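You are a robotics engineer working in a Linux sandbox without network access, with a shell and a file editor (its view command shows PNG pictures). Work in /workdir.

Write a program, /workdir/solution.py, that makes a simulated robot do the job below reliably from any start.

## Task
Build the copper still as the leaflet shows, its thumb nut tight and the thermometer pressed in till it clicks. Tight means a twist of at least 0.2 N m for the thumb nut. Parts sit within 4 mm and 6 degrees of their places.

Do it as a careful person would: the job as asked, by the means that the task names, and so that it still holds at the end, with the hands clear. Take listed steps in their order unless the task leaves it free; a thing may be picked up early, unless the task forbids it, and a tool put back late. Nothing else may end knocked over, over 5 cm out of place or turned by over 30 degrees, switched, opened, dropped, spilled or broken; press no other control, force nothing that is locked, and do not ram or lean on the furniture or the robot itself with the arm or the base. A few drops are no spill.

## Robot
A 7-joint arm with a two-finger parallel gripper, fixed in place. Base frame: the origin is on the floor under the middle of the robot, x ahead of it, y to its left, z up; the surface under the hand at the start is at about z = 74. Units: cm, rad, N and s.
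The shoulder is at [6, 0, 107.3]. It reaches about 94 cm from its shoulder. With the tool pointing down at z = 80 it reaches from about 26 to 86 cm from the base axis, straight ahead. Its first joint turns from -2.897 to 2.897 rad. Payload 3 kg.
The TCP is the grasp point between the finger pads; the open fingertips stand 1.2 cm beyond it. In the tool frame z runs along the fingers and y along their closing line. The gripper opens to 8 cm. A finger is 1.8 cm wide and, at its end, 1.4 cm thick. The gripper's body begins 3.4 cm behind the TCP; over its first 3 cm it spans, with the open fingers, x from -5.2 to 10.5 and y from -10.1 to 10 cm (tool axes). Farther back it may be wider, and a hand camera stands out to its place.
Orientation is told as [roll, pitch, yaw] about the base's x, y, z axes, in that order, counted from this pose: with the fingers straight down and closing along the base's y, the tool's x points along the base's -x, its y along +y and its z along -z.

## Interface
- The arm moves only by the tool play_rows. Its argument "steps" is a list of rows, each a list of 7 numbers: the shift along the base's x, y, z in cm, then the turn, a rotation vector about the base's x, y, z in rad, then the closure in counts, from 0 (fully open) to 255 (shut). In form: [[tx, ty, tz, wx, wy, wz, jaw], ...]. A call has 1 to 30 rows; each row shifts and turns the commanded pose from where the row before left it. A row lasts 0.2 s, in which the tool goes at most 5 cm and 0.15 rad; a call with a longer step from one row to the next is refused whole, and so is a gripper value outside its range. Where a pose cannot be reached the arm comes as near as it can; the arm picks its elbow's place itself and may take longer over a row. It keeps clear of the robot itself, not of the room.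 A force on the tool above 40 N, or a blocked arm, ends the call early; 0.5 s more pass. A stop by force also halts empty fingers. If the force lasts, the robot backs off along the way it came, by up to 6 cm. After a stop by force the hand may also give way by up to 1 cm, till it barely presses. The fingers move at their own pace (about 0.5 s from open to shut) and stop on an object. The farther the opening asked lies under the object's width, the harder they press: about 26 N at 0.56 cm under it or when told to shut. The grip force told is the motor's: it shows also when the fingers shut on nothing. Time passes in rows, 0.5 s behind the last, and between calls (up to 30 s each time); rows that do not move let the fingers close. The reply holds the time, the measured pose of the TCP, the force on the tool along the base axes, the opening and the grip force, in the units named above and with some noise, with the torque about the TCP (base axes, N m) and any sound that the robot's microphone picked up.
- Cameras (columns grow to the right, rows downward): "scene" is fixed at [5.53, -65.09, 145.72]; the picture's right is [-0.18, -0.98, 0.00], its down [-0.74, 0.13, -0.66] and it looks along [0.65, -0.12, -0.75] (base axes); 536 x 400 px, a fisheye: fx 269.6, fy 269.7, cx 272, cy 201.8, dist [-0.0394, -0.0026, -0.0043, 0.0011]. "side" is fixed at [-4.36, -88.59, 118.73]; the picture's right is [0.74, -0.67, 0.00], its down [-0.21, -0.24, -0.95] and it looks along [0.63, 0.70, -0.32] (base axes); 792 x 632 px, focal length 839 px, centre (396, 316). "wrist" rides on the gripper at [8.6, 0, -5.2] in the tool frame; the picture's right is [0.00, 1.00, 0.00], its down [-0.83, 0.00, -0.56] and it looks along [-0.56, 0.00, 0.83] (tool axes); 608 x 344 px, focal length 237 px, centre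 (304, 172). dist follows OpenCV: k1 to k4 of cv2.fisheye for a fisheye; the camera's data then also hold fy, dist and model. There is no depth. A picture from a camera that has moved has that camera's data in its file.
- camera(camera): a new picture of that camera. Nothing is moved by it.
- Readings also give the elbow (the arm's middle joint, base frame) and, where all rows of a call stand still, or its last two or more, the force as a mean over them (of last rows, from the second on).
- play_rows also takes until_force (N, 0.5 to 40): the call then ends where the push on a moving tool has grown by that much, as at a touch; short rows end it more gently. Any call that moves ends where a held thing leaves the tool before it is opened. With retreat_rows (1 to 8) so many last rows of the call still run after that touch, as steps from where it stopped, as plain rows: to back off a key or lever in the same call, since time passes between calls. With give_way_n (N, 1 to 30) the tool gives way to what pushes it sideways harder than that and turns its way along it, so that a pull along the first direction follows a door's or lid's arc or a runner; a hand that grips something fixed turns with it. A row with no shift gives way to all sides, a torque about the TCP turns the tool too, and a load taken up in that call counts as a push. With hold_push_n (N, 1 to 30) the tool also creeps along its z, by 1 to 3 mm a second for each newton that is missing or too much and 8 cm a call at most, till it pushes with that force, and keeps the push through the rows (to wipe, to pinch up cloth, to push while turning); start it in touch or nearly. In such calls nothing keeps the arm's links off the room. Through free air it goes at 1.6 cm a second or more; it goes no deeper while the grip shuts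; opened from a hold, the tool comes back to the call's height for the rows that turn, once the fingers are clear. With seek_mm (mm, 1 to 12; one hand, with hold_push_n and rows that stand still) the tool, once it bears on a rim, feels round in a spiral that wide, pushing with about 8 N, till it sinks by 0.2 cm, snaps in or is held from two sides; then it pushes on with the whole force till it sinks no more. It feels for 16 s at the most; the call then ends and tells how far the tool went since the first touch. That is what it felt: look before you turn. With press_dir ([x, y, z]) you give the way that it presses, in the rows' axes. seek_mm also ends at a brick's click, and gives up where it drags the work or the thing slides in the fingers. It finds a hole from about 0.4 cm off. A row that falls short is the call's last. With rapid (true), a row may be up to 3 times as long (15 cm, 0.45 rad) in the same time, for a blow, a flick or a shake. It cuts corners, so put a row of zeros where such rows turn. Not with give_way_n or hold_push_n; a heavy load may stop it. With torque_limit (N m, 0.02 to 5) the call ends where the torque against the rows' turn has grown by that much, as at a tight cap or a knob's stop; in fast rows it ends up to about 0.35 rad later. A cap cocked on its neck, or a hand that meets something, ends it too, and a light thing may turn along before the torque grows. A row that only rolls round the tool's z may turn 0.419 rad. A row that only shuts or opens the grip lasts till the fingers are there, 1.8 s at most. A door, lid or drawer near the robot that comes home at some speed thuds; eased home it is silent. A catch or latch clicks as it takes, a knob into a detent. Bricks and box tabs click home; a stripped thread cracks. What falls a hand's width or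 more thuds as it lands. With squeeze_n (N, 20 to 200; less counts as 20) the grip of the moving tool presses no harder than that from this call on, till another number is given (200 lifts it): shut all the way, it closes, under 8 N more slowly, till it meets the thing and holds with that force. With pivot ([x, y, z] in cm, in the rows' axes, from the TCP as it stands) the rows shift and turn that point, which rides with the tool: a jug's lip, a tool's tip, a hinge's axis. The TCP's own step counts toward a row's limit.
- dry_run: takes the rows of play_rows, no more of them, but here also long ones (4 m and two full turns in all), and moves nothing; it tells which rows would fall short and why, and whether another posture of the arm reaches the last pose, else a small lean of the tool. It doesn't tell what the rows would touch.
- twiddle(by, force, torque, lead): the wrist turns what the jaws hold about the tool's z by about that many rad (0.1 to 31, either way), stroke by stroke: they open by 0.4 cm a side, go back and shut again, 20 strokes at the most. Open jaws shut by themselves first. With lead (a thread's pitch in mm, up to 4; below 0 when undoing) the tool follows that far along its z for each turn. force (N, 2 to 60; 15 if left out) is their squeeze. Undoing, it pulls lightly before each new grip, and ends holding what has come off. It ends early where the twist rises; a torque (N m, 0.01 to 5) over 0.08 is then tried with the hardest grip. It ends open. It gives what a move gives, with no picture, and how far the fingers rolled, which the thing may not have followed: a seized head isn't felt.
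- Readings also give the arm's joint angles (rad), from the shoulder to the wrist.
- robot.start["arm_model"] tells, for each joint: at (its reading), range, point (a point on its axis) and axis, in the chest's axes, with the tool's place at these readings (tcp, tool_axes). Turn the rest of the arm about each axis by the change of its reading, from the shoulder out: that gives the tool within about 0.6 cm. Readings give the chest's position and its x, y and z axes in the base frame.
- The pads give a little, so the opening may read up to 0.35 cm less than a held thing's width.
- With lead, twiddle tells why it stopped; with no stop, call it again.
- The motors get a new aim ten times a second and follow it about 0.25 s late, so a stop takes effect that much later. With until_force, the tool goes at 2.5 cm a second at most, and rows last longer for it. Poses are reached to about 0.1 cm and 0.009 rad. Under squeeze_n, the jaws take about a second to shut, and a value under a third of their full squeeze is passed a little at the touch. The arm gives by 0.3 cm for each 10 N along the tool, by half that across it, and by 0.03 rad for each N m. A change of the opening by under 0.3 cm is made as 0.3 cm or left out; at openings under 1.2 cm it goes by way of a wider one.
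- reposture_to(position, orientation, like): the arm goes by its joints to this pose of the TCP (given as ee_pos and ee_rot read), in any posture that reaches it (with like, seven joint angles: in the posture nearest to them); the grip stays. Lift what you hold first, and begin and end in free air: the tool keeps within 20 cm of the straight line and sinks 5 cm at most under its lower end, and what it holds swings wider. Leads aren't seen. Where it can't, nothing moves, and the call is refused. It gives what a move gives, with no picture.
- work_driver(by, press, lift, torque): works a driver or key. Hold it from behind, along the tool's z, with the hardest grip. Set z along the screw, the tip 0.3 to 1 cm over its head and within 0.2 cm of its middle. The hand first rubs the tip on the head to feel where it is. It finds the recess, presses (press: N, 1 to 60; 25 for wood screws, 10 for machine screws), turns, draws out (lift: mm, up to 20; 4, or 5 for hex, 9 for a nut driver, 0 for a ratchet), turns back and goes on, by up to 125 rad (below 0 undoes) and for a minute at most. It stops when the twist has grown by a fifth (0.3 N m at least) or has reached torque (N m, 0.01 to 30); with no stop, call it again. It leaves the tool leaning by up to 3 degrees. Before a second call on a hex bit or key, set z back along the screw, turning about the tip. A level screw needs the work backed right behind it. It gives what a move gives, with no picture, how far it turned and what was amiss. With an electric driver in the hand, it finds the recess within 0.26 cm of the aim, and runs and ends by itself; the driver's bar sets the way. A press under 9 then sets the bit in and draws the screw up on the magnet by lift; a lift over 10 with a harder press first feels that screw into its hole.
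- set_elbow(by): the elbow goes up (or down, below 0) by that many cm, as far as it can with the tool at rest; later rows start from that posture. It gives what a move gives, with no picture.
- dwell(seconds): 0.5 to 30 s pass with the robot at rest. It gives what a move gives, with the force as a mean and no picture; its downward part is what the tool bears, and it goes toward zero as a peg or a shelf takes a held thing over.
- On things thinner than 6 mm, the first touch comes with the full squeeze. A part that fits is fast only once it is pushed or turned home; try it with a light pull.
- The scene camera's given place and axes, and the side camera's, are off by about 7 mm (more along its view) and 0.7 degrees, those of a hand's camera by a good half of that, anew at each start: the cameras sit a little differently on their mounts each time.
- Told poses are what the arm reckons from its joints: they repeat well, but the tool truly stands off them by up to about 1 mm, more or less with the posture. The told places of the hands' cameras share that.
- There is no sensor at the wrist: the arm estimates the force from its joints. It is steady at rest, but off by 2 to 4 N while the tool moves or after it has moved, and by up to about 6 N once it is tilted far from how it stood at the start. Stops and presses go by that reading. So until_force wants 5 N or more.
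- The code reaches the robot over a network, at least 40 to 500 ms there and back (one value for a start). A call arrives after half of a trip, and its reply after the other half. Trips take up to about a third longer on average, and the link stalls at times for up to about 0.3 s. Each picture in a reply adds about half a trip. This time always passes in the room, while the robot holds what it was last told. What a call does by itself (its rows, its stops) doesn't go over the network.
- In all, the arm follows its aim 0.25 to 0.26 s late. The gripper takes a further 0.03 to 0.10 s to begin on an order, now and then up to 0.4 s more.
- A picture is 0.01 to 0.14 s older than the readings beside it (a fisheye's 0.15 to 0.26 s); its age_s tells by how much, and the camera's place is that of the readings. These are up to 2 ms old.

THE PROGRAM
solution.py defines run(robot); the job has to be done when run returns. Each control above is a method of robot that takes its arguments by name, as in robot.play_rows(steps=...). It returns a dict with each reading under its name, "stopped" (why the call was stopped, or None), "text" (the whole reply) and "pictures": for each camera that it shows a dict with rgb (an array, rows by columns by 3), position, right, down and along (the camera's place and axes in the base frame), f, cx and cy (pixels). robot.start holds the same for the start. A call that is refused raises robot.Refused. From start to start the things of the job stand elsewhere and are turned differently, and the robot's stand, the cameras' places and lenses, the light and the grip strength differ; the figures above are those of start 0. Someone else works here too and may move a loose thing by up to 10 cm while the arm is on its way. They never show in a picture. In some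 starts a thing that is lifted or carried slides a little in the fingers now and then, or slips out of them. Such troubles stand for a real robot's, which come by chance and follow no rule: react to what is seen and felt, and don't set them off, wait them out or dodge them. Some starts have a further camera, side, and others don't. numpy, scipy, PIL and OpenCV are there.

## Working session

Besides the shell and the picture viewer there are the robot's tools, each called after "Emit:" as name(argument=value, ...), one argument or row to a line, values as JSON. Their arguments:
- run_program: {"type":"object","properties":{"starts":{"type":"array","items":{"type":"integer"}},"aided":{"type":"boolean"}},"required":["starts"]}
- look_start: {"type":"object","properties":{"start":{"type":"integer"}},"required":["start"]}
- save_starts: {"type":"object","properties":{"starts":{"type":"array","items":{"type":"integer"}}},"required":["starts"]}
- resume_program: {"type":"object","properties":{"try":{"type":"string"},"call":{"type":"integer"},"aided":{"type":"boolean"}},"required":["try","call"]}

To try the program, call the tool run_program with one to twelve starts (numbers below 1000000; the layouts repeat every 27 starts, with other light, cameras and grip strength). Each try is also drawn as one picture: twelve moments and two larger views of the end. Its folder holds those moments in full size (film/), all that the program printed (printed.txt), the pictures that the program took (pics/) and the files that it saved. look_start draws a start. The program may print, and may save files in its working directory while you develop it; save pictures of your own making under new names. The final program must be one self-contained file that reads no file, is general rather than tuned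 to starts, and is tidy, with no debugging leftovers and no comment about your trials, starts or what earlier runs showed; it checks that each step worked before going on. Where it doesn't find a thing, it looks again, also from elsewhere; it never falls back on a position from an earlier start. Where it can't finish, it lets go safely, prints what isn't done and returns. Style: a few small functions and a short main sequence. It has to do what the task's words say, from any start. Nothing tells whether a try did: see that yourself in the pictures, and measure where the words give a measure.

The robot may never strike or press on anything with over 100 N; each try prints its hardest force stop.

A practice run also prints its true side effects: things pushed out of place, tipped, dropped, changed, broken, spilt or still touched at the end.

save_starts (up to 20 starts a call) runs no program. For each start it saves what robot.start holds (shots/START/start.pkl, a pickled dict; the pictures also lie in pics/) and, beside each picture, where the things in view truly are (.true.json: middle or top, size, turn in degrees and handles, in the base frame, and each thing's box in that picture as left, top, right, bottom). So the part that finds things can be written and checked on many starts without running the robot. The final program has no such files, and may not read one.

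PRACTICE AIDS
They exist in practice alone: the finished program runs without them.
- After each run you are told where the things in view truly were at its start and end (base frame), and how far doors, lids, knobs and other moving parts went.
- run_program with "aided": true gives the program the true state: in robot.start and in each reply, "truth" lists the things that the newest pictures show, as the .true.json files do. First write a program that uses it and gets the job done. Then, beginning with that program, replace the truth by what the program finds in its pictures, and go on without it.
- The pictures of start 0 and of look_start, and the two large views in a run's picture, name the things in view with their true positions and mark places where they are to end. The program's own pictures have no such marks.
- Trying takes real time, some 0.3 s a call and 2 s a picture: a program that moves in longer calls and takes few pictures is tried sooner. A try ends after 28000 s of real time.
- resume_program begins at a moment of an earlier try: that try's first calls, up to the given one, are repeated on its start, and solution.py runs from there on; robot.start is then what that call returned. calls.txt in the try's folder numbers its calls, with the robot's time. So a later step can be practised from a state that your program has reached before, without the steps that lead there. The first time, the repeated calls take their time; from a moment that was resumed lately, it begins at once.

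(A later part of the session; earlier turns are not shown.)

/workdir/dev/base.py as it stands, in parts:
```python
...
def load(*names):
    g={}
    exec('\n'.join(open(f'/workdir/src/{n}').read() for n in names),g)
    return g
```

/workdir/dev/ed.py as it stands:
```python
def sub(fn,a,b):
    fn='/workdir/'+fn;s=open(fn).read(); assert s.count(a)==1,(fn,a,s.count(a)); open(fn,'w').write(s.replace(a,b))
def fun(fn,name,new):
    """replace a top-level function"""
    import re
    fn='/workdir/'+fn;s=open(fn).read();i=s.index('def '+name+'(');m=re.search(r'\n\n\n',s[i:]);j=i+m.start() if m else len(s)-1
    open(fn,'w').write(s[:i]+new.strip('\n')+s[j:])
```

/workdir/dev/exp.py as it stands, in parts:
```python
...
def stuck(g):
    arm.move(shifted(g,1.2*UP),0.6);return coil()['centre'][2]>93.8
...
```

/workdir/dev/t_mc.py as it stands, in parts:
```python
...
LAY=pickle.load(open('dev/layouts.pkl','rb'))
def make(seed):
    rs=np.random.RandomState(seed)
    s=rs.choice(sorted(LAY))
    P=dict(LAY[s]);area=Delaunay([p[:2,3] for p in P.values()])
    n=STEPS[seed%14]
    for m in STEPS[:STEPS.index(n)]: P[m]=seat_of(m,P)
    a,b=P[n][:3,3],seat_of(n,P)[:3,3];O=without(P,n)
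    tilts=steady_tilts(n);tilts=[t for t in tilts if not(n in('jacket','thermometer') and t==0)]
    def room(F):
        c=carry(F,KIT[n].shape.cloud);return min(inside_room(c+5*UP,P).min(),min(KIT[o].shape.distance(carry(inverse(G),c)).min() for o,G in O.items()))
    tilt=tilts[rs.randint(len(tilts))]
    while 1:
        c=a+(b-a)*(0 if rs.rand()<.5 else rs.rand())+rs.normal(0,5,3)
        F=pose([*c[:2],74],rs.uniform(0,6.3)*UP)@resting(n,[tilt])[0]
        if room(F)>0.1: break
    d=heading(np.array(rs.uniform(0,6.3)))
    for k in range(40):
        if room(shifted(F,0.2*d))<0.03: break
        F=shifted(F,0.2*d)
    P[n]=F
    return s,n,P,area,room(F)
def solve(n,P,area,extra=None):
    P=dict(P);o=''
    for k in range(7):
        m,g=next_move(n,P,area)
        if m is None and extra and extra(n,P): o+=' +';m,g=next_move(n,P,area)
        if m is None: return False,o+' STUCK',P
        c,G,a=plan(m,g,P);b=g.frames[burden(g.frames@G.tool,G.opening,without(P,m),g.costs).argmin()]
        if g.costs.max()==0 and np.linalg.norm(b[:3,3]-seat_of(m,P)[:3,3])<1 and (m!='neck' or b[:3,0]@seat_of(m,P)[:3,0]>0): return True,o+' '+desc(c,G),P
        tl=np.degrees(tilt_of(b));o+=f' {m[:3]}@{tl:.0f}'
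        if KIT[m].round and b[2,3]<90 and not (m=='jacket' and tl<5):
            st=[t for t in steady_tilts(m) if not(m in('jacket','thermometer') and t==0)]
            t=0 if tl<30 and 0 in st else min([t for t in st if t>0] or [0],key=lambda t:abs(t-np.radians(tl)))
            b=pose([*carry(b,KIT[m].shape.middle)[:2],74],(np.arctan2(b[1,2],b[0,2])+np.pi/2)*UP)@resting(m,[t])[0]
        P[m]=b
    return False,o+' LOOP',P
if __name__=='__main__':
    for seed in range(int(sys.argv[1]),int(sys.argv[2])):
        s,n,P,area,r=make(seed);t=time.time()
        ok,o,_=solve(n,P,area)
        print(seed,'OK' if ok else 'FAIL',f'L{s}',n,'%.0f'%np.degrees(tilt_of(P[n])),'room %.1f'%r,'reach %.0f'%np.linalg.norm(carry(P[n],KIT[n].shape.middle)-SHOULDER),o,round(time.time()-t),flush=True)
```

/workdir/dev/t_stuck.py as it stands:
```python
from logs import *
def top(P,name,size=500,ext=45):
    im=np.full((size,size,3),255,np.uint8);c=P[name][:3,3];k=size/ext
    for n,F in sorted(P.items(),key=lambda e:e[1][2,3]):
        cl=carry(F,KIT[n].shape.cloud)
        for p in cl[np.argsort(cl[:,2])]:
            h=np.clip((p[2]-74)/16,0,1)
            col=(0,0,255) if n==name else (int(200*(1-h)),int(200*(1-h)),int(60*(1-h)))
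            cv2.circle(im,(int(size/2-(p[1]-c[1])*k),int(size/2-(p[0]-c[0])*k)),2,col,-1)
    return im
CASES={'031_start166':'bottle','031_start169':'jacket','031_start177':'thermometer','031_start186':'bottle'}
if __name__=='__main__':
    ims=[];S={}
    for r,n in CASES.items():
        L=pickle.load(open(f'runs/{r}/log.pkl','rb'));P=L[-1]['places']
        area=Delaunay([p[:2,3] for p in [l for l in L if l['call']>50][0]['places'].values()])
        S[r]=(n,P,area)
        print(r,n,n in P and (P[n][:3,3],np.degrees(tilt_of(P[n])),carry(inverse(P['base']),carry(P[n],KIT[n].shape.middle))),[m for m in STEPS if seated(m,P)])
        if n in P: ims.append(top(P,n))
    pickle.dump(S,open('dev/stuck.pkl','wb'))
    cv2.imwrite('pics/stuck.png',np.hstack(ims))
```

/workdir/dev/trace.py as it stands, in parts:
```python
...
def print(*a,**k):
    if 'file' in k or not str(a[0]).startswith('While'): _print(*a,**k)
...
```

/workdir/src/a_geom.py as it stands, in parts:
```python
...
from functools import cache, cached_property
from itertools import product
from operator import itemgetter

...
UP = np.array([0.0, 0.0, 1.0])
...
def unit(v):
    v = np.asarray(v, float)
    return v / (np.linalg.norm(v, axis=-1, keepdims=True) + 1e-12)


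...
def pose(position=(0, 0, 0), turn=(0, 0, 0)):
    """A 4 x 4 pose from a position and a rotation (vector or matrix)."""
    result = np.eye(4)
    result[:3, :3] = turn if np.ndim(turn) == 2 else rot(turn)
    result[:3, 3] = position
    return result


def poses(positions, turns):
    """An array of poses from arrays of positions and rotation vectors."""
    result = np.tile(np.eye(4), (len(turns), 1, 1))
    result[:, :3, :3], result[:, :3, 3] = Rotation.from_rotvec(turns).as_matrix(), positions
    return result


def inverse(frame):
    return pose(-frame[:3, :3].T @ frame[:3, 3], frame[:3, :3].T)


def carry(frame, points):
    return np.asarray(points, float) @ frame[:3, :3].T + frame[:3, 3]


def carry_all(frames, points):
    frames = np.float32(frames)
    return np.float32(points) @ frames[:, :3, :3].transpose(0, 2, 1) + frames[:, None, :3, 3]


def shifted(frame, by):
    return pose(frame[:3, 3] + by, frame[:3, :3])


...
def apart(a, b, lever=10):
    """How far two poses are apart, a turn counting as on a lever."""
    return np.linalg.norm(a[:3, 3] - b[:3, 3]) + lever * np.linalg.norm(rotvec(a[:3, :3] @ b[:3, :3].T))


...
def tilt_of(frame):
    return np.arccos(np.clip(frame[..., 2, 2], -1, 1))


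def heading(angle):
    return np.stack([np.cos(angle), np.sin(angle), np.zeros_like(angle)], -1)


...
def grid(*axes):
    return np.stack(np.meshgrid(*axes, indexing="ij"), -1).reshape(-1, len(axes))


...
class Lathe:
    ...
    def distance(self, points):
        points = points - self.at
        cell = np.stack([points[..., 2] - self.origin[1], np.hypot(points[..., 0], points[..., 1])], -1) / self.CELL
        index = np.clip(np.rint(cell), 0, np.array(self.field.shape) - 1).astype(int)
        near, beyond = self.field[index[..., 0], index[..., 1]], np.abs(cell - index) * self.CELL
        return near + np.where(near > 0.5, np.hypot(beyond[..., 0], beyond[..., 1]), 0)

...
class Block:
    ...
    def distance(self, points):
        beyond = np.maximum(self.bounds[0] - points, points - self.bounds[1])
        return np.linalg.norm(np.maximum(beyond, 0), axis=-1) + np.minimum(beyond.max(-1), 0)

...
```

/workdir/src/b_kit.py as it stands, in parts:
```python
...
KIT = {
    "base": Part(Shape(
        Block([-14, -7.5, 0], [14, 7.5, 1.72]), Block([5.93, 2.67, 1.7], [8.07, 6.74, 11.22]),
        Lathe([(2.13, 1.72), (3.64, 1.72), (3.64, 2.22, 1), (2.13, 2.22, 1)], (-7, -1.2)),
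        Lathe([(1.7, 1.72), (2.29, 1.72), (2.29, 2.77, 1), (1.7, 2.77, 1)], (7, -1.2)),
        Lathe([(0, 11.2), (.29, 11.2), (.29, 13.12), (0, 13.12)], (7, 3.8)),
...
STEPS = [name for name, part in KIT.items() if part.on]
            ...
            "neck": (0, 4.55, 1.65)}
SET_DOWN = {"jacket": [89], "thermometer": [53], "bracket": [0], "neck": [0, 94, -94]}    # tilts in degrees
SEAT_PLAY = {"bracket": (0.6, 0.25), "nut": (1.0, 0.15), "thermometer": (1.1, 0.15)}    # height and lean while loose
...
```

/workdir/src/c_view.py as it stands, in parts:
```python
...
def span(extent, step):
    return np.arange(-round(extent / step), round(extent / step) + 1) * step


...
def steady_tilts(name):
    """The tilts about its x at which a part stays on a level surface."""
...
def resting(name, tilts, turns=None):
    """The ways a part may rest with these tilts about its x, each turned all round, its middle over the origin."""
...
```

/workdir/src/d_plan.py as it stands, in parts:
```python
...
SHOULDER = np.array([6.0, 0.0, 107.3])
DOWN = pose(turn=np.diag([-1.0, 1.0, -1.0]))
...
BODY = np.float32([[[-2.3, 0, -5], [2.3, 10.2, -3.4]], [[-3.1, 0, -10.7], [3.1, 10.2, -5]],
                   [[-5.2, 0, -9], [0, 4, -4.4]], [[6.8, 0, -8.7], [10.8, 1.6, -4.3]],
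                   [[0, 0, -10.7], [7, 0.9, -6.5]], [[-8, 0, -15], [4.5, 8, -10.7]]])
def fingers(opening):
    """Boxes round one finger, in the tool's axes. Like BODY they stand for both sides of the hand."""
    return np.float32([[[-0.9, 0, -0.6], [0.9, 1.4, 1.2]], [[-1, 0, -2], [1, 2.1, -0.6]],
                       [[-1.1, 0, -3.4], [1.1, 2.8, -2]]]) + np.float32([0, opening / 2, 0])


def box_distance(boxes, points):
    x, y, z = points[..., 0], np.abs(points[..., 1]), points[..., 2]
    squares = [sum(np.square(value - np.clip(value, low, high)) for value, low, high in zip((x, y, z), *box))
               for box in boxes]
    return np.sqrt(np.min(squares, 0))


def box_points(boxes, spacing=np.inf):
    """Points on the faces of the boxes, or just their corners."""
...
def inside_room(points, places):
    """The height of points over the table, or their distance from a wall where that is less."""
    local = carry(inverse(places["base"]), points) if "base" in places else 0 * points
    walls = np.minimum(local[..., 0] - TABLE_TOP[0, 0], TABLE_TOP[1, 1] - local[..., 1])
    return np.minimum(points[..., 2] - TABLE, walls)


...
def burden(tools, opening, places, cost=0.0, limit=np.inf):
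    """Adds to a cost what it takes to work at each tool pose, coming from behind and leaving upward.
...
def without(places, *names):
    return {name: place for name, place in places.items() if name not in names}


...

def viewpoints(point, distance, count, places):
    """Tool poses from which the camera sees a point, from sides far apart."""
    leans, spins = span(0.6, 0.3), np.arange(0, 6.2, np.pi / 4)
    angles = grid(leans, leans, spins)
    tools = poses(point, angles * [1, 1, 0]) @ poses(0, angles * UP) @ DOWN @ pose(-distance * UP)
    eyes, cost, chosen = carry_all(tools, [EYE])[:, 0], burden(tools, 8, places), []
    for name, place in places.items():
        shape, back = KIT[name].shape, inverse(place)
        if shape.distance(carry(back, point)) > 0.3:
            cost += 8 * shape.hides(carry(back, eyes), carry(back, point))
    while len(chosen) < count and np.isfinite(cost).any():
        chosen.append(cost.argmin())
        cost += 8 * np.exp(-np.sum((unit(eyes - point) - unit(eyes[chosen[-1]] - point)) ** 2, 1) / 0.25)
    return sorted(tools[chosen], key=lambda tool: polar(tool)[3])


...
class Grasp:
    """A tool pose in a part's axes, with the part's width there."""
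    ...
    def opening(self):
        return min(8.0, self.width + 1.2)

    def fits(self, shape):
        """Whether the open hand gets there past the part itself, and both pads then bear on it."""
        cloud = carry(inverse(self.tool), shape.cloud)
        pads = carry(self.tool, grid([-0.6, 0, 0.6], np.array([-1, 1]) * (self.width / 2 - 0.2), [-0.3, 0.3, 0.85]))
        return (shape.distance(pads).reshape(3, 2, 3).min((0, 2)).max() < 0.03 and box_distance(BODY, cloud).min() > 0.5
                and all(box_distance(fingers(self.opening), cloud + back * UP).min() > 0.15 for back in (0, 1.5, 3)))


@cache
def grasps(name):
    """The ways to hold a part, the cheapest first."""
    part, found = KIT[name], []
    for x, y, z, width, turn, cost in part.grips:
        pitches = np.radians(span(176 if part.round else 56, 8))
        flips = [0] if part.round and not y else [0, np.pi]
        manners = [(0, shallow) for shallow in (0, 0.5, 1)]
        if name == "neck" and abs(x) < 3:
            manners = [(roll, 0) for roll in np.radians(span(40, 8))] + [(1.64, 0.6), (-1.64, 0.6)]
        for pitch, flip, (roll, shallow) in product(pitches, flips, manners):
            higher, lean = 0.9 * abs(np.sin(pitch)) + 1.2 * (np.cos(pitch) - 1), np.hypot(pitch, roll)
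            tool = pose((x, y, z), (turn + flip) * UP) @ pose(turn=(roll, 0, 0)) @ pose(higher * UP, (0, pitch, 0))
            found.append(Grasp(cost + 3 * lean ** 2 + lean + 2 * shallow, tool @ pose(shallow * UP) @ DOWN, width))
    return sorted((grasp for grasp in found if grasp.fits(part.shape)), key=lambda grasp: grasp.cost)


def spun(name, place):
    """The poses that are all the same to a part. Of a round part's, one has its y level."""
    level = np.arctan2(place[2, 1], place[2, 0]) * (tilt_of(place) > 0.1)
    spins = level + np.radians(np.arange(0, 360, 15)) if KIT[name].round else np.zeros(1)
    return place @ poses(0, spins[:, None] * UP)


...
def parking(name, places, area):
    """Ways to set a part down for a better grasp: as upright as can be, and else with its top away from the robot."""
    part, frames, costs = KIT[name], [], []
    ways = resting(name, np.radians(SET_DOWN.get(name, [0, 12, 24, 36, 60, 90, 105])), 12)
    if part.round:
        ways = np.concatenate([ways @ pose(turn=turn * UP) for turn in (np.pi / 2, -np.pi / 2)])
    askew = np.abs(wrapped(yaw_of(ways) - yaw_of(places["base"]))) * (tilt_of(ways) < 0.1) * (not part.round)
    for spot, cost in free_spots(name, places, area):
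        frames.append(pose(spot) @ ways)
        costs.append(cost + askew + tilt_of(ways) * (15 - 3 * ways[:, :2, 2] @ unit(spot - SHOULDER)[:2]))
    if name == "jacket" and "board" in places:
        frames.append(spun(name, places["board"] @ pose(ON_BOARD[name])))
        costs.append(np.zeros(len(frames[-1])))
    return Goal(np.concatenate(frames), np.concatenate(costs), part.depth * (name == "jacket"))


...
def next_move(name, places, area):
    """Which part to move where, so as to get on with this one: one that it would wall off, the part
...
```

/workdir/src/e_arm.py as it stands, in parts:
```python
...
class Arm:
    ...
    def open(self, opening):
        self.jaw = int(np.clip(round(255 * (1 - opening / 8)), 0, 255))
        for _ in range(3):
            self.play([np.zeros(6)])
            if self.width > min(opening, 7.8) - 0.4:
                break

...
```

```bash
cd /workdir && export OMP_NUM_THREADS=1 OPENBLAS_NUM_THREADS=1 && cp -r src dev/src_v032 && python - <<'E'
import sys; sys.path.insert(0,'dev')
from ed import sub
sub('src/d_plan.py','''    def fits(self, shape):
        """Whether the open hand gets there past the part itself, and both pads then bear on it."""
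        cloud = carry(inverse(self.tool), shape.cloud)
        pads = carry(self.tool, grid([-0.6, 0, 0.6], np.array([-1, 1]) * (self.width / 2 - 0.2), [-0.3, 0.3, 0.85]))
        return (shape.distance(pads).reshape(3, 2, 3).min((0, 2)).max() < 0.03 and box_distance(BODY, cloud).min() > 0.5
                and all(box_distance(fingers(self.opening), cloud + back * UP).min() > 0.15 for back in (0, 1.5, 3)))
''','''    def fits(self, shape):
        """Whether the open hand gets there past the part itself."""
        cloud = carry(inverse(self.tool), shape.cloud)
        return (box_distance(BODY, cloud).min() > 0.5
                and all(box_distance(fingers(self.opening), cloud + back * UP).min() > 0.15 for back in (0, 1.5, 3)))


def touch(shape, tools, width):
    """For tool poses in a part's axes: at how many of nine points each pad bears on the part, at this opening."""
    pads = carry_all(tools, grid([-0.6, 0, 0.6], [-width / 2, width / 2], [-0.3, 0.3, 0.85]))
    return np.sum(shape.distance(pads).reshape(-1, 3, 2, 3) < 0.03, (1, 3)).min(1)
''')
sub('src/d_plan.py','''    return sorted((grasp for grasp in found if grasp.fits(part.shape)), key=lambda grasp: grasp.cost)
''','''    found = [grasp for grasp in found if touch(part.shape, [grasp.tool], grasp.width - 0.4) and grasp.fits(part.shape)]
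    return sorted(found, key=attrgetter("cost"))


def add_grasps(name, places):
    """Adds chance variations to the grasps of a part: the best ones for how it lies now, among these things."""
    shape, known, found = KIT[name].shape, grasps(name), []
    start, dice = spun(name, places[name])[0], np.random.default_rng(len(known))
    for seed in dice.choice(known, 150):
        shifts, turns = dice.normal(size=(2, 1500, 3))
        spins = poses(0, 4 * turns * UP * KIT[name].round)
        tools = spins @ seed.tool @ poses(shifts * [1.2, 0, 1.2], 2 * turns * [0, 1, 0])
        points = touch(shape, tools, seed.width - 0.16) * (touch(shape, tools, seed.width + 0.3) == 0)
        tools, costs = tools[points > 0], 20 + 6 / points[points > 0]
        totals = burden(start @ tools, seed.opening, without(places, name), costs)
        options = ((totals[k], Grasp(costs[k], tools[k], seed.width)) for k in np.argsort(totals) if totals[k] < np.inf)
        found += islice((option for option in options if option[1].fits(shape)), 1)
    known += [grasp for _, grasp in sorted(found, key=itemgetter(0))[:60]]
    known.sort(key=attrgetter("cost"))
''')
sub('src/a_geom.py','from itertools import product','from itertools import islice, product')
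sub('src/a_geom.py','from operator import itemgetter','from operator import attrgetter, itemgetter')
sub('src/d_plan.py','''    ways = resting(name, np.radians(SET_DOWN.get(name, [0, 12, 24, 36, 60, 90, 105])), 12)
''','''    ways = resting(name, [*np.radians(SET_DOWN.get(name, [0, 12, 24, 36, 60])), *steady_tilts(name)[1:]], 12)
''')
s=open('dev/t_mc.py').read()
a=s.index("            st=[t for t in");b=s.index("            b=pose([*carry(b,KIT[m].shape.middle)")
s=s[:a]+"            t=falls(m,np.radians(tl))\n"+s[b:]
s=s.replace("def solve(",'''def falls(n,t):
    cloud=KIT[n].shape.cloud;T=np.radians(np.arange(0,181,2));H=((cloud.mean(0)-cloud)[:,1:]@[np.sin(T),np.cos(T)]).max(0)
    if n=='burner' and t<0.8: return 0
    k=int(round(np.degrees(t)/2))
    while 1:
        j=min(range(max(k-2,0),min(k+3,91)),key=lambda j:H[j])
        if j==k: return T[k]
        k=j
def extra(n,P):
    add_grasps(n,P);return True
def solve(''')
s=s.replace("tilts=[t for t in tilts if not(n in('jacket','thermometer') and t==0)]","tilts=[t for t in tilts if not(n in('jacket','thermometer') and t==0) and (t<3 or t>3.2 or n in('thermometer','nut','seal'))];tilts=[t for t in tilts if t>0] or tilts")
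s=s.replace("        if room(F)>0.1: break","        if room(F)>0.1 and np.linalg.norm(F[:3,3]-SHOULDER)<92: break").replace("ok,o,_=solve(n,P,area)","grasps.cache_clear();ok,o,_=solve(n,P,area,extra)").replace("range(int(sys.argv[1]),int(sys.argv[2]))","eval(sys.argv[1])")
open('dev/t_mc.py','w').write(s)
E
cat > dev/t_stuck3.py <<'E'
from t_mc import *
print({n:(np.degrees(steady_tilts(n)).round().tolist(),len(grasps(n))) for n in STEPS})
S=pickle.load(open('dev/stuck.pkl','rb'))
P=dict(LAY[18]);P['burner']=pose((86.3,38.8,74));S['far']=('burner',P,Delaunay([p[:2,3] for p in LAY[18].values()]))
del S['031_start186']
for r,(n,P,area) in S.items():
    t=time.time();print(r,n,solve(n,P,area,extra)[:2],len(grasps(n)),round(time.time()-t),flush=True)
E
python dev/t_stuck3.py
```

```text
{'burner': ([0.0, 90.0, 140.0], 131), 'stove': ([0.0, 90.0, 180.0], 74), 'pot': ([0.0, 66.0, 118.0, 180.0], 51), 'seal': ([0.0, 180.0], 42), 'column': ([0.0, 86.0, 180.0], 196), 'basket': ([0.0, 90.0, 114.0, 180.0], 190), 'head': ([0.0, 56.0, 118.0, 180.0], 73), 'bottle': ([0.0, 90.0, 180.0], 195), 'bracket': ([0.0, 90.0], 327), 'nut': ([0.0, 90.0, 180.0], 104), 'jacket': ([0.0, 88.0, 180.0], 90), 'coil': ([0.0, 90.0, 180.0], 126), 'neck': ([0.0, 94.0, 266.0], 1096), 'thermometer': ([0.0, 54.0, 92.0, 180.0], 104)}
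031_start166 bottle (True, ' + bot@0 2.2/16') 224 27
031_start169 jacket (True, ' + 44.0/96') 102 10
031_start177 thermometer (False, ' + the@180 the@180 the@180 the@180 the@180 the@180 the@180 LOOP') 111 26
far burner (True, ' + 38.0/38') 132 8
```

```bash
cd /workdir && export OMP_NUM_THREADS=1 OPENBLAS_NUM_THREADS=1 && cat > dev/t_dbg.py <<'E'
from t_mc import *
P=dict(LAY[13]);area=Delaunay([p[:2,3] for p in P.values()])
for n,t0,t1 in (('thermometer',180,92),('seal',180,90),('head',118,36),('nut',180,90)):
  A=pose((55,5,74))@resting(n,[np.radians(t0)],1)[0];B=resting(n,[np.radians(t1)],12)
  B=pose((55,5,74))@np.concatenate([B@pose(turn=t*UP) for t in (np.pi/2,-np.pi/2)])
  print(n)
  for g in grasps(n):
    a,b=burden(spun(n,A)@g.tool,g.opening,{}).min(),burden(B@g.tool,g.opening,{}).min()
    if g.tool[0,2]<=0 and min(a,b)<np.inf: print('  ',round(np.degrees(np.arccos(-g.tool[2,2]))),g.tool[:3,3].round(1),'%.1f %.1f'%(a,b),end=';')
  print()
E
python dev/t_dbg.py | cut -c1-1800
```

```text
thermometer
   64 [0.4 0.  3.3] inf 1.8;   72 [0.  0.  2.9] inf 0.5;   64 [0.9 0.  3.5] inf 1.8;   72 [0.5 0.  3.1] inf 0.5;   80 [0.  0.  2.8] inf 0.2;   72 [1.  0.  3.2] inf 0.5;   80 [0.5 0.  2.9] inf 0.2;   88 [0.  0.  2.6] inf 0.0;   80 [1. 0. 3.] inf 0.2;   88 [0.5 0.  2.7] inf 0.0;   96 [0.  0.  2.5] inf 0.0;   88 [1.  0.  2.7] inf 0.0;   96 [0.5 0.  2.4] inf 0.0;   104 [0.  0.  2.3] inf 0.2;   96 [1.  0.  2.4] inf 0.0;   104 [0.5 0.  2.2] inf 0.2;   112 [0.  0.  2.1] inf 0.5;   104 [1. 0. 2.] inf 0.2;   112 [0.5 0.  1.9] inf 0.5;   120 [0.  0.  1.9] inf 1.0;   112 [0.9 0.  1.7] inf 0.5;   120 [0.4 0.  1.6] inf 1.0;   128 [0.  0.  1.7] inf 1.6;   120 [0.9 0.  1.4] inf 1.0;   128 [0.4 0.  1.4] inf 1.6;   128 [0.8 0.  1.1] inf 1.6;   136 [0.  0.  1.5] inf 2.4;   136 [0.3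 0.  1.1] inf 2.4;   144 [0.3 0.  0.9] inf 3.3;   152 [0.  0.  1.1] 1.5 inf;   160 [0.  0.  0.9] 0.5 inf;
seal
   32 [0.  2.3 2. ] inf 4.1;   40 [0.  2.3 2. ] inf 3.0;   48 [0.  2.3 2. ] inf 2.2;   40 [0.3 2.3 2.4] inf 3.0;   56 [0.  2.3 2. ] inf 1.4;   56 [0.  2.3 2. ] inf 2.3;   48 [0.4 2.3 2.4] inf 2.2;   56 [0.4 2.3 2.2] inf 1.4;   56 [0.4 2.3 2.2] inf 2.3;   152 [ 0.   2.3 -0.1] inf 4.7;
head
   0 [0.  0.  7.6] inf 1.6;   8 [0.  0.  7.7] inf 1.0;   16 [0.  0.  7.8] inf 0.5;   24 [0.  0.  7.9] inf 0.2;   0 [0.  0.  8.1] inf 1.6;   8 [0.1 0.  8.2] inf 1.0;   32 [0.  0.  7.9] inf 0.0;   16 [0.1 0.  8.3] inf 0.5;   24 [0.2 0.  8.3] inf 0.2;   0 [0.  0.  8.6] inf 1.6;   40 [0.  0.  7.9] inf 0.0;   8 [0.1 0.  8.7] inf 1.0;   32 [0.3 0.  8.3] inf 0.0;   16 [0.3 0.  8.8] inf 0.5;   48 [0.  0.  7.9] inf 0.2;   24 [0.4 0.  8.8] inf 0.2;   40 [0.3 0.  8.3] inf 0.0;   32 [0.5 0.  8.7] inf 0.0;   56 [0.  0.  7.8] inf 0.5;   48 [0.4 0.  8.2] inf 0.2;   40 [0.6 0.  8.7] inf 0.0;   56 [0.4 0.  8.1] inf 0.5;   64 [0.  0.  7.7] inf 1.0;   48 [0.7 0.  8.5] inf 0.2;   56 [0.8 0.  8.4] inf 0.5;   64 [0.4 0.  8. ] inf 1.0;   72 [0.  0.  7.6] inf 1.6;   64 [0.9 0.  8.2] inf 1.0;   72 [0.5 0.  7.8] inf 1.6;   80 [0.  0.  7.5] inf 2.4;   72 [1.  0.  7.9] inf 1.6;   80 [0.5 0.  7.6] inf 2.4;   88 [0.  0.  7.3] inf 3.3;   80 [1.  0.  7.7] inf 2.4;   88 [0.5 0.  7.4] inf 3.3;   88 [1.  0.  7.4] 2.3 3.3;   96 [0.5 0.  7.1] 1.6 4.4;   96 [1.  0.  7.1] 1.4 4.4;
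nut
   64 [0.4 0.  1.9] inf 1.0;   64 [0.9 0.  2.1] inf 1.0;   72 [0.5 0.  1.7] inf 0.4;   72 [1.  0.  1.9] inf 0.4;   80 [0.5 0.  1.5] inf 0.1;   88 [0.  0.  1.3] inf 0.0;   80 [1.  0.  1.6] inf 0.1;   88 [0.5 0.  1.3] inf 0.0;   96 [0.  0.  1.1] inf 0.0;   88 [1.  0.  1.3] inf 0.0;   96 [0.5 0.  1.1] inf 0.0;   96 [1. 0. 1.] inf 0.0;   104 [0.5 0.  0.8] inf 0.2;   104 [1.  0.  0.7] inf 0.2;   112 [0.5 0.  0.5] inf 0.6;   112 [0.9 0.  0.4] inf 0.6;   120 [0.4 0.  0.3] inf 1.1;   120 [0.9 0.  0. ] inf 1.1;   128 [0.4 0.  0. ] inf 1.8;   128 [ 0.8  0.  -0.3] inf 1.8;   136 [ 0.3  0.  -0.2] inf 2.6;   136 [ 0.7  0.  -0.6] inf 2.6;   152 [ 0.   0.  -0.3] 1.5 inf;   160 [ 0.   0.  -0.5] 0.5 inf;
```

```bash
cd /workdir && export OMP_NUM_THREADS=1 OPENBLAS_NUM_THREADS=1 && python - <<'E'
import sys; sys.path.insert(0,'dev')
from ed import sub,fun
fun('src/d_plan.py','add_grasps','''
def add_grasps(name, places):
    """Adds chance variations to the grasps of a part, of all pitches, that suit how it lies now among these things."""
    shape, known, others = KIT[name].shape, grasps(name), without(places, name)
    start, dice = spun(name, places[name])[0], np.random.default_rng(len(known))
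    for seed, pitch in zip(dice.choice(known, 400), dice.uniform(-np.pi, np.pi, 400)):
        shifts, turns = dice.normal(size=(2, 1000, 3))
        spins = poses(0, 4 * turns * UP * KIT[name].round)
        tools = spins @ seed.tool @ poses(shifts * [1.3, 0, 1.3], (pitch + 0.05 * turns) * [0, 1, 0])
        points = touch(shape, tools, seed.width - 0.16) * (touch(shape, tools, seed.width + 0.3) == 0)
        tools, costs = tools[points > 0], 20 + 6 / points[points > 0]
        totals = burden(start @ tools, seed.opening, others, costs)
        options = (Grasp(costs[k], tools[k], seed.width) for k in np.argsort(totals)[:20] if totals[k] < np.inf)
        known += islice((grasp for grasp in options if grasp.fits(shape)), 1)
    known.sort(key=attrgetter("cost"))
''')
s=open('dev/t_mc.py').read()
s=s.replace("if m is None and extra and extra(n,P)","if (m is None or k>1) and extra and extra(n,P)").replace("    add_grasps(n,P);return True","    add_grasps(n,P);add_grasps(n,without(P,*STEPS[STEPS.index(n)+1:]));return True")
open('dev/t_mc.py','w').write(s)
E
python dev/t_stuck3.py | tail -4; cat dev/exp.py | head -40; tail -5 runs/032_start207/calls.txt
```

```text
Still running in the background as job /tmp/bash_jobs.1000/0a9e9c598d3f (pid 12382).
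```

```bash
cd /workdir && kill -- -$(cat /tmp/bash_jobs.1000/0a9e9c598d3f/pid); export OMP_NUM_THREADS=1 OPENBLAS_NUM_THREADS=1; cat > dev/t_dbg.py <<'E'
from t_mc import *
import cProfile,pstats
S=pickle.load(open('dev/stuck.pkl','rb'))
for r in list(S)[:3]:
    n,P,area=S[r];k=len(grasps(n));t=time.time();add_grasps(n,P);print(n,k,len(grasps(n)),round(time.time()-t),flush=True)
    t=time.time();m,g=next_move(n,P,area);print(m,round(time.time()-t),flush=True)
E
timeout 300 python dev/t_dbg.py; cat dev/exp.py | head -30; tail -3 runs/032_start207/calls.txt | cut -c1-200
```

```text
bottle 195 219 5
bottle 6
jacket 90 103 6
jacket 3
thermometer 104 111 4
thermometer 1


def run(robot):
    np.set_printoptions(precision=2,suppress=True,linewidth=200)
    arm=Arm(robot);arm.jaw=255;T=arm.tool;w=arm.width
    def st(tag):
        r=robot.camera(camera='wrist');t={NAMES.get(x['name']):x for x in r.get('truth') or []}
        print(tag,arm.tool[:3,3]-T[:3,3],arm.width,arm.reply['contact_force'],*[(n,t[n]['centre'],t[n]['tilt']) for n in ('coil','jacket') if n in t])
    st('start')
    exec(EXP,{**globals(),**locals()})
EXP='''
def coil(): return [x for x in robot.camera(camera='wrist')['truth'] if 'coil' in x['name']][0]
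def stuck(g):
    arm.move(shifted(g,1.2*UP),0.6);return coil()['centre'][2]>93.8
def free(g):
    for k,a in enumerate((-.25,.25,-.35,.35,-.45,.45)):
        arm.move(g,.3,until_force=6)
        arm.play([np.zeros(6)]*2+[np.r_[0,0,0,g[:3,1]*a/8]]*8,hold_push_n=15);q=np.linalg.norm(arm.reply['contact_force'][:2])
        arm.move(g,swing=.05)
        if not stuck(g): return k,round(q)
arm.open(3.2);print('first',free(T))
rng=np.random.default_rng(1);N=Counter()
for i in range(330):
    dz=(0,.45,-.3)[i%3];c=coil()['centre'] if i%30==0 else c
    yaw=rng.uniform(-.8,.8);g=turned(T,yaw*UP);g[:3,3]=[c[0]+rng.normal()*.05,c[1]+rng.normal()*.05,T[2,3]+dz+rng.normal()*.05]
    arm.move(g,1.0);arm.open(0);w=arm.width
    arm.follow([shifted(g,1*UP),shifted(g,-.15*UP)],.6);arm.open(3.2)
    N[dz]+=1
    if stuck(g):
        r=free(g);print(i,'dz',dz,'w',w,'yaw %.0f'%((np.degrees(yaw)-coil()['yaw'])%45),'freed',r)
203 414.3 s camera
204 416.3 s play_rows
205 419.5 s reposture_to
```

```bash
cd /workdir && export OMP_NUM_THREADS=1 OPENBLAS_NUM_THREADS=1; sed -i 's/tl=np.degrees(tilt_of(b));o+=f. {m\[:3\]}@{tl:.0f}./&;V and print(o,len(grasps(n)),round(time.process_time()),flush=True)/; s/^def falls/V=0\ndef falls/' dev/t_mc.py; sed -i 's/^from t_mc import \*/from t_mc import *\nimport t_mc;t_mc.V=1/' dev/t_stuck3.py; timeout 280 python dev/t_stuck3.py | tail -n +2
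```

```text
 + bot@0 269 37
031_start166 bottle (True, ' + bot@0 2.2/16') 269 37
031_start169 jacket (True, ' + 41.9/91') 123 21
 + the@180 116 70
 + the@180 the@180 116 74
 + the@180 the@180 + the@180 342 127
 + the@180 the@180 + the@180 + the@180 544 229
```

```bash
cd /workdir && export OMP_NUM_THREADS=1 OPENBLAS_NUM_THREADS=1 && python - <<'E'
import sys; sys.path.insert(0,'dev')
from ed import sub,fun
sub('src/d_plan.py','[0, 12, 24, 36, 60])), *steady','[0, 12, 24, 36, 60, 105])), *steady')
sub('src/b_kit.py','"thermometer": [53], "bracket": [0], "neck": [0, 94, -94]}    # tilts in degrees','"thermometer": [64, 104], "bracket": [0], "neck": [0]}    # tilts in degrees')
sub('src/b_kit.py','SET_DOWN = {"jacket": [89],','SET_DOWN = {"jacket": [],')
sub('src/d_plan.py','''        known += islice((grasp for grasp in options if grasp.fits(shape)), 1)
    known.sort(key=attrgetter("cost"))
''','''        found += islice((grasp for grasp in options if grasp.fits(shape)), 1)
    known[:] = sorted(known + found[:50], key=attrgetter("cost"))
''')
sub('src/d_plan.py','shape, known, others = KIT[name].shape, grasps(name), without(places, name)','shape, known, others, found = KIT[name].shape, grasps(name), without(places, name), []')
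s=open('dev/t_mc.py').read()
s=s.replace("(m is None or k>1)","(m is None or k%3==2)")
open('dev/t_mc.py','w').write(s)
E
timeout 200 python dev/t_stuck3.py | tail -n +2; (timeout 3000 python dev/t_mc.py "range(0,420,2)" > /tmp/mc0.txt 2>&1 &  timeout 3000 python dev/t_mc.py "range(1,420,2)" > /tmp/mc1.txt 2>&1 &) 
```

```text
 + bot@0 269 37
031_start166 bottle (True, ' + bot@0 2.2/16') 269 37
031_start169 jacket (True, ' + 41.9/91') 123 21
 + the@180 116 71
 + the@180 the@104 116 75
031_start177 thermometer (True, ' + the@180 the@104 + 11.0/48') 216 33
far burner (True, ' + 37.1/37') 139 11
```

```bash
cd /workdir; pgrep -af t_mc; cat /tmp/mc0.txt /tmp/mc1.txt | wc -l; grep -h -v " OK " /tmp/mc0.txt /tmp/mc1.txt | cut -c1-130; echo; grep -h " OK .*+" /tmp/mc0.txt /tmp/mc1.txt | cut -c1-110
```

```text
288
34 FAIL L1 head 56 room 0.4 reach 97  + STUCK 7
36 FAIL L5 bracket 90 room 0.0 reach 91  + STUCK 23
40 FAIL L6 neck 94 room 5.0 reach 93  + STUCK 19
92 FAIL L26 bracket 90 room 5.0 reach 96  + STUCK 24
138 FAIL L26 neck 94 room 4.8 reach 89  + STUCK 19
142 FAIL L21 pot 118 room 5.0 reach 77  + STUCK 18
180 FAIL L17 neck 94 room 3.8 reach 94  + STUCK 18
194 FAIL L1 neck 94 room 1.3 reach 84  + STUCK 22
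198 FAIL L7 pot 118 room 0.2 reach 87  + STUCK 13
222 FAIL L6 neck 94 room 0.1 reach 76  + STUCK 23
254 FAIL L6 pot 118 room 4.9 reach 87  + STUCK 11
264 FAIL L14 neck 94 room 5.0 reach 82  + STUCK 23
266 FAIL L18 burner 140 room 1.7 reach 95  + STUCK 19
272 FAIL L18 head 118 room 0.5 reach 92  + STUCK 11
278 FAIL L0 neck 94 room 3.1 reach 92  + STUCK 19
292 FAIL L12 neck 94 room 5.0 reach 98  + STUCK 18
306 FAIL L0 neck 94 room 5.0 reach 89  + STUCK 18
320 FAIL L13 neck 94 room 0.1 reach 91  + STUCK 18
362 FAIL L22 neck 94 room 0.2 reach 74  + STUCK 25
366 FAIL L23 pot 118 room 0.3 reach 78  + STUCK 20
370 FAIL L8 head 118 room 5.0 reach 84  + STUCK 11
376 FAIL L12 neck 94 room 0.1 reach 92  + STUCK 19
386 FAIL L25 bracket 90 room 5.0 reach 95  + STUCK 32
3 FAIL L10 seal 180 room 5.0 reach 67  + sea@105 sea@105 + sea@105 sea@105 sea@105 + sea@105 sea@105 LOOP 237
13 FAIL L18 thermometer 54 room 0.1 reach 77  + STUCK 10
17 FAIL L15 seal 180 room 5.0 reach 62  + sea@105 sea@105 + sea@105 sea@105 sea@105 + sea@105 sea@105 LOOP 188
31 FAIL L18 seal 180 room 0.1 reach 70  + sea@180 sea@180 + sea@105 sea@105 sea@105 + sea@105 sea@105 LOOP 156
41 FAIL L0 thermometer 54 room 0.1 reach 72  + STUCK 10
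43 FAIL L4 stove 90 room 1.3 reach 79  + STUCK 28
45 FAIL L11 seal 180 room 5.0 reach 57  + sea@180 sea@180 + sea@105 sea@105 sea@105 + sea@105 sea@105 LOOP 207
59 FAIL L17 seal 180 room 0.8 reach 54  + sea@180 sea@180 + sea@105 sea@105 sea@105 + sea@105 sea@105 LOOP 158
73 FAIL L22 seal 180 room 5.0 reach 55  + sea@105 sea@105 + sea@105 sea@105 sea@105 + sea@105 sea@105 LOOP 225
87 FAIL L6 seal 180 room 5.0 reach 52  + sea@105 sea@105 + sea@105 sea@105 sea@105 + sea@105 sea@105 LOOP 210
97 FAIL L26 thermometer 92 room 0.1 reach 65  + STUCK 11
101 FAIL L11 seal 180 room 4.1 reach 74  + sea@105 sea@105 + sea@105 sea@105 sea@105 + sea@105 sea@105 LOOP 212
111 FAIL L20 thermometer 54 room 0.1 reach 69  + STUCK 10
115 FAIL L18 seal 180 room 5.0 reach 60  + sea@180 sea@180 + sea@105 sea@105 sea@105 + sea@105 sea@105 LOOP 223
125 FAIL L2 thermometer 180 room 0.2 reach 69  + STUCK 8
129 FAIL L7 seal 180 room 5.0 reach 65  + sea@105 sea@105 + sea@105 sea@105 sea@105 + sea@105 sea@105 LOOP 181
135 FAIL L11 nut 90 room 0.2 reach 54  + STUCK 23
139 FAIL L4 thermometer 54 room 0.0 reach 72  + STUCK 11
143 FAIL L14 seal 180 room 5.0 reach 60  + sea@180 sea@180 + sea@105 sea@105 sea@105 + sea@105 sea@105 LOOP 176
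153 FAIL L0 thermometer 54 room 0.0 reach 70  + STUCK 9

0 OK L12 burner 140 room 0.0 reach 83  bur@90 bur@60 + 1.6 35
12 OK L11 neck 94 room 0.0 reach 85  + nec@94 25.1/48 22
22 OK L21 bracket 90 room 0.2 reach 87  + bra@90 8.9/32 38
28 OK L1 burner 140 room 0.0 reach 76  bur@90 bur@36 + 1.0 29
30 OK L5 pot 118 room 1.3 reach 77  bas@0 pot@36 + 0.0 30
44 OK L20 pot 118 room 0.0 reach 76  + bas@0 47.2/95 15
70 OK L14 burner 90 room 0.1 reach 59  bur@90 bur@24 + 1.0 25
78 OK L5 bracket 90 room 0.1 reach 65  + bra@90 9.2/32 100
84 OK L10 burner 140 room 0.1 reach 80  jac@0 bur@90 + bur@60 1.2 44
104 OK L5 head 118 room 3.8 reach 81  + 48.1/98 13
106 OK L14 bracket 90 room 0.2 reach 61  + bra@90 8.8/32 79
110 OK L0 neck 94 room 0.2 reach 75  nec@94 nec@0 + 0.5 69
118 OK L0 head 118 room 3.9 reach 73  + 43.4/97 18
124 OK L14 neck 94 room 0.1 reach 74  + 40.2/86 24
140 OK L8 burner 90 room 5.0 reach 85  bur@90 bur@36 + 1.4 33
168 OK L21 burner 140 room 0.1 reach 53  bur@105 bur@36 + 1.1 35
170 OK L26 pot 118 room 5.0 reach 59  + 35.3/90 23
204 OK L1 bracket 90 room 5.0 reach 75  + bra@90 9.1/32 54
210 OK L10 burner 140 room 3.6 reach 83  bur@105 bur@36 + 1.2 39
224 OK L7 burner 140 room 4.5 reach 83  bur@90 bur@36 + 1.0 34
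236 OK L1 neck 94 room 0.2 reach 83  nec@94 nec@0 + 0.5 61
258 OK L7 head 118 room 5.0 reach 78  + 44.0/108 15
260 OK L10 bracket 90 room 0.0 reach 80  + bra@90 9.9/40 53
280 OK L5 burner 140 room 5.0 reach 50  bur@90 bur@36 + 1.0 36
294 OK L26 burner 140 room 2.6 reach 66  bur@90 bur@36 + 1.2 33
300 OK L17 head 118 room 5.0 reach 54  + 36.1/98 26
316 OK L23 bracket 90 room 3.3 reach 60  + 31.0/62 76
322 OK L0 burner 140 room 5.0 reach 82  bur@105 bur@36 + 1.0 40
358 OK L9 bracket 90 room 1.5 reach 59  + 30.5/59 74
364 OK L14 burner 140 room 5.0 reach 69  bur@90 bur@24 + 1.0 28
374 OK L7 jacket 88 room 4.4 reach 95  + jac@88 14.1/72 9
378 OK L20 burner 140 room 5.0 reach 76  bur@90 bur@60 + 1.2 33
392 OK L11 burner 140 room 1.9 reach 62  bur@90 bur@24 + 1.0 38
400 OK L15 bracket 90 room 0.1 reach 58  + 33.0/62 78
402 OK L5 jacket 88 room 1.1 reach 85  nec@0 + 45.0/97 14
406 OK L19 burner 140 room 0.0 reach 62  bur@90 bur@24 + 1.0 29
61 OK L3 basket 90 room 4.5 reach 82  + 50.6/82 25
71 OK L11 stove 90 room 0.1 reach 79  pot@0 bas@0 + 20.0/48 30
81 OK L3 coil 90 room 0.1 reach 50  + 41.5/92 34
91 OK L18 bottle 90 room 1.0 reach 71  bot@24 bot@0 + 3.1 43
121 OK L2 nut 180 room 0.2 reach 74  coi@0 nut@105 + nut@90 49.1/88 33
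133 OK L1 bottle 90 room 5.0 reach 91  + bot@90 12.7/48 22
147 OK L22 bottle 90 room 0.1 reach 57  + bot@90 12.4/40 45
155 OK L20 stove 90 room 5.0 reach 59  + 32.3/65 32
```

```bash
cd /workdir && export OMP_NUM_THREADS=1 OPENBLAS_NUM_THREADS=1 && cat > dev/t_dbg.py <<'E'
from t_mc import *
from t_stuck import top
ims=[]
for seed in (264,194,138,306,222,362,13,41,97,111,139,135):
    s,n,P,area,r=make(seed);grasps.cache_clear()
    k=len(grasps(n));add_grasps(n,{'base':P['base'],n:P[n]});k2=len(grasps(n))
    st=spun(n,P[n]);O=without(P,n)
    ok=[g for g in grasps(n) if np.isfinite(burden(st@g.tool,g.opening,O)).any()]
    print(seed,n,'added',k2-k,'pickable',len(ok),P[n][:3,3].round(),flush=True)
    ims.append(top(P,n,300,40))
cv2.imwrite('pics/stuck2.png',np.vstack([np.hstack(ims[:6]),np.hstack(ims[6:])]))
E
timeout 500 python dev/t_dbg.py
```

```text
264 neck added 6 pickable 0 [82. -7. 75.]
194 neck added 4 pickable 0 [ 83. -21.  75.]
138 neck added 4 pickable 0 [ 82. -36.  75.]
306 neck added 0 pickable 0 [ 83. -24.  75.]
222 neck added 7 pickable 0 [ 69. -24.  75.]
362 neck added 1 pickable 0 [76.  3. 75.]
13 thermometer added 0 pickable 0 [75. -5. 74.]
41 thermometer added 22 pickable 0 [ 67. -24.  74.]
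97 thermometer added 50 pickable 0 [ 52. -32.  76.]
111 thermometer added 50 pickable 0 [ 63. -21.  74.]
139 thermometer added 50 pickable 0 [ 68. -21.  74.]
135 nut added 50 pickable 0 [ -1. -42.  75.]
```

View /workdir/pics/stuck2.png

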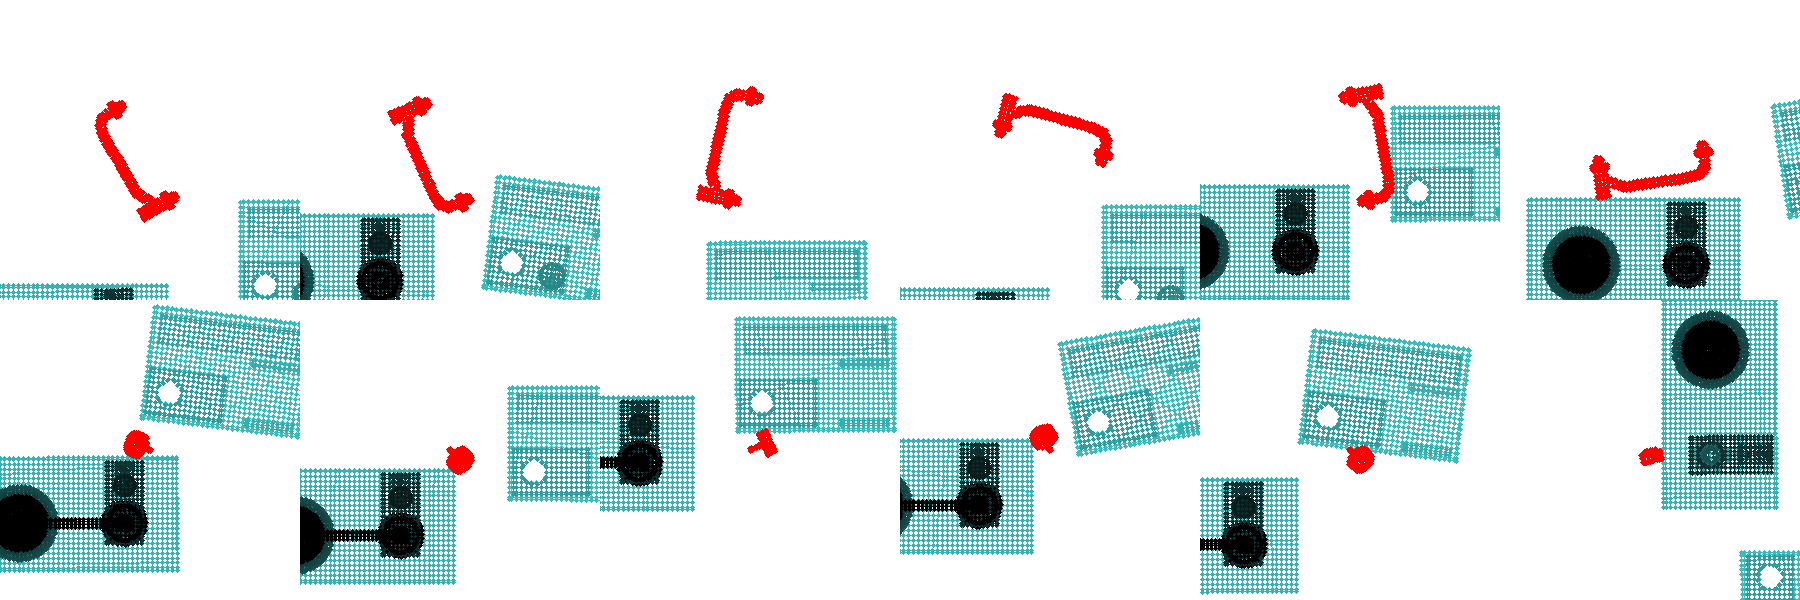

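```bash
cd /workdir && pkill -f t_mc.py; export OMP_NUM_THREADS=1 OPENBLAS_NUM_THREADS=1 && python - <<'E'
import sys; sys.path.insert(0,'dev')
from ed import sub,fun
sub('src/d_plan.py','''def viewpoints(point, distance, count, places):
    """Tool poses from which the camera sees a point, from sides far apart."""
    leans, spins = span(0.6, 0.3), np.arange(0, 6.2, np.pi / 4)
    angles = grid(leans, leans, spins)
    tools = poses(point, angles * [1, 1, 0]) @ poses(0, angles * UP) @ DOWN @ pose(-distance * UP)
''','''def attitudes(point, lean):
    """Tool poses at a point, spun all round and leaning up to so far each way."""
    angles = grid(span(lean, 0.3), span(lean, 0.3), np.arange(0, 6.2, np.pi / 4))
    return poses(point, angles * [1, 1, 0]) @ poses(0, angles * UP) @ DOWN


def viewpoints(point, distance, count, places):
    """Tool poses from which the camera sees a point, from sides far apart."""
    tools = attitudes(point, 0.6) @ pose(-distance * UP)
''')
s=open('src/d_plan.py').read()
s+='''

def clearance(points, places):
    distances = [KIT[name].shape.distance(carry(inverse(place), points)).min() for name, place in places.items()]
    return min(inside_room(points + 10 * UP, places).min(), *distances)


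def stroke(name, places):
    """How the shut fingertips can push a part toward the open: the tool's first pose and its shift, or None."""
    cloud, others = carry(places[name], KIT[name].shape.cloud), without(places, name)
    middle, least, best = cloud.mean(0), min(clearance(cloud, others), 0) - 0.15, (np.inf, None)
    hands = attitudes(middle * [1, 1, 0], 0.9)
    hands[:, 2, 3] = cloud[:, 2].min() + 0.3 - carry_all(hands, box_points(fingers(0)))[..., 2].min(1)
    for way, length in product(heading(np.radians(np.arange(0, 360, 15))), (4, 8, 12)):
        rooms = [clearance(cloud + step * way, others) for step in range(1, length + 1)]
        if min(rooms) < least:
            continue
        above = burden(attitudes(middle + length * way + 2 * UP, 0.3), 6, others).min()
        cost = min(above, 40) + 20 * np.exp(-rooms[-1] / 2) + np.linalg.norm(middle + length * way - SHOULDER)
        in_line = np.abs((cloud - middle) @ np.cross(UP, way)) < 1.5
        starts = pose((((cloud - middle) @ way)[in_line].min(initial=0) - 2.2) * way) @ hands
        for share in (0, 0.25, 0.5, 0.75, 1):
            tools = pose(share * (length + 1) * way) @ starts
            cost = burden(tools, 0, others if share else places, 5 * cost if not share else cost, best[0])
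        if cost.min() < best[0]:
            best = cost.min(), (starts[cost.argmin()], (length + 1) * way)
    return best[1]
'''
open('src/d_plan.py','w').write(s)
s=open('dev/t_mc.py').read()
s=s.replace("        if m is None: return False,o+' STUCK',P\n","""        if m is None:
            t=time.time();r=stroke(n,P)
            if r is None: return False,o+' STUCK',P
            o+=f' push{r[1][:2].round()}/{np.degrees(np.pi-tilt_of(r[0])):.0f}/{time.time()-t:.0f}s';P[n]=shifted(P[n],r[1]-unit(r[1]));continue
""")
open('dev/t_mc.py','w').write(s)
E
(timeout 560 python dev/t_mc.py "34,36,40,92,138,180,194,222,264,266,272,278" > /tmp/mc0.txt 2>&1 &  timeout 560 python dev/t_mc.py "13,41,43,97,111,125,135,139,153,306,362,376" > /tmp/mc1.txt 2>&1; wait); cut -c1-220 /tmp/mc0.txt /tmp/mc1.txt
```

```text
34 FAIL L1 head 56 room 0.4 reach 97  + STUCK 9
36 FAIL L5 bracket 90 room 0.0 reach 91  + STUCK 25
40 FAIL L6 neck 94 room 5.0 reach 93  + STUCK 20
92 FAIL L26 bracket 90 room 5.0 reach 96  + STUCK 24
138 FAIL L26 neck 94 room 4.8 reach 89  + push[5. 1.]/24/2s + STUCK 41
180 FAIL L17 neck 94 room 3.8 reach 94  + STUCK 19
194 FAIL L1 neck 94 room 1.3 reach 84  + push[4. 4.]/17/2s + STUCK 46
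222 FAIL L6 neck 94 room 0.1 reach 76  + STUCK 23
264 FAIL L14 neck 94 room 5.0 reach 82  + push[5. 8.]/34/5s + push[ 5. -1.]/17/5s + STUCK 72
266 FAIL L18 burner 140 room 1.7 reach 95  + STUCK 20
272 FAIL L18 head 118 room 0.5 reach 92  + STUCK 13
278 FAIL L0 neck 94 room 3.1 reach 92  + STUCK 20
13 FAIL L18 thermometer 54 room 0.1 reach 77  + STUCK 12
41 FAIL L0 thermometer 54 room 0.1 reach 72  + STUCK 13
43 FAIL L4 stove 90 room 1.3 reach 79  + push[5. 8.]/38/5s + push[4. 4.]/24/4s + STUCK 81
97 OK L26 thermometer 92 room 0.1 reach 65  + push[-1.  5.]/38/4s 23.7/80 15
111 FAIL L20 thermometer 54 room 0.1 reach 69  + STUCK 13
125 FAIL L2 thermometer 180 room 0.2 reach 69  + STUCK 11
135 OK L11 nut 90 room 0.2 reach 54  + push[-13.   0.]/17/5s 16.7/64 29
139 FAIL L4 thermometer 54 room 0.0 reach 72  + STUCK 14
153 FAIL L0 thermometer 54 room 0.0 reach 70  + STUCK 11
306 FAIL L0 neck 94 room 5.0 reach 89  + STUCK 20
362 FAIL L22 neck 94 room 0.2 reach 74  + STUCK 26
376 FAIL L12 neck 94 room 0.1 reach 92  + STUCK 20
```

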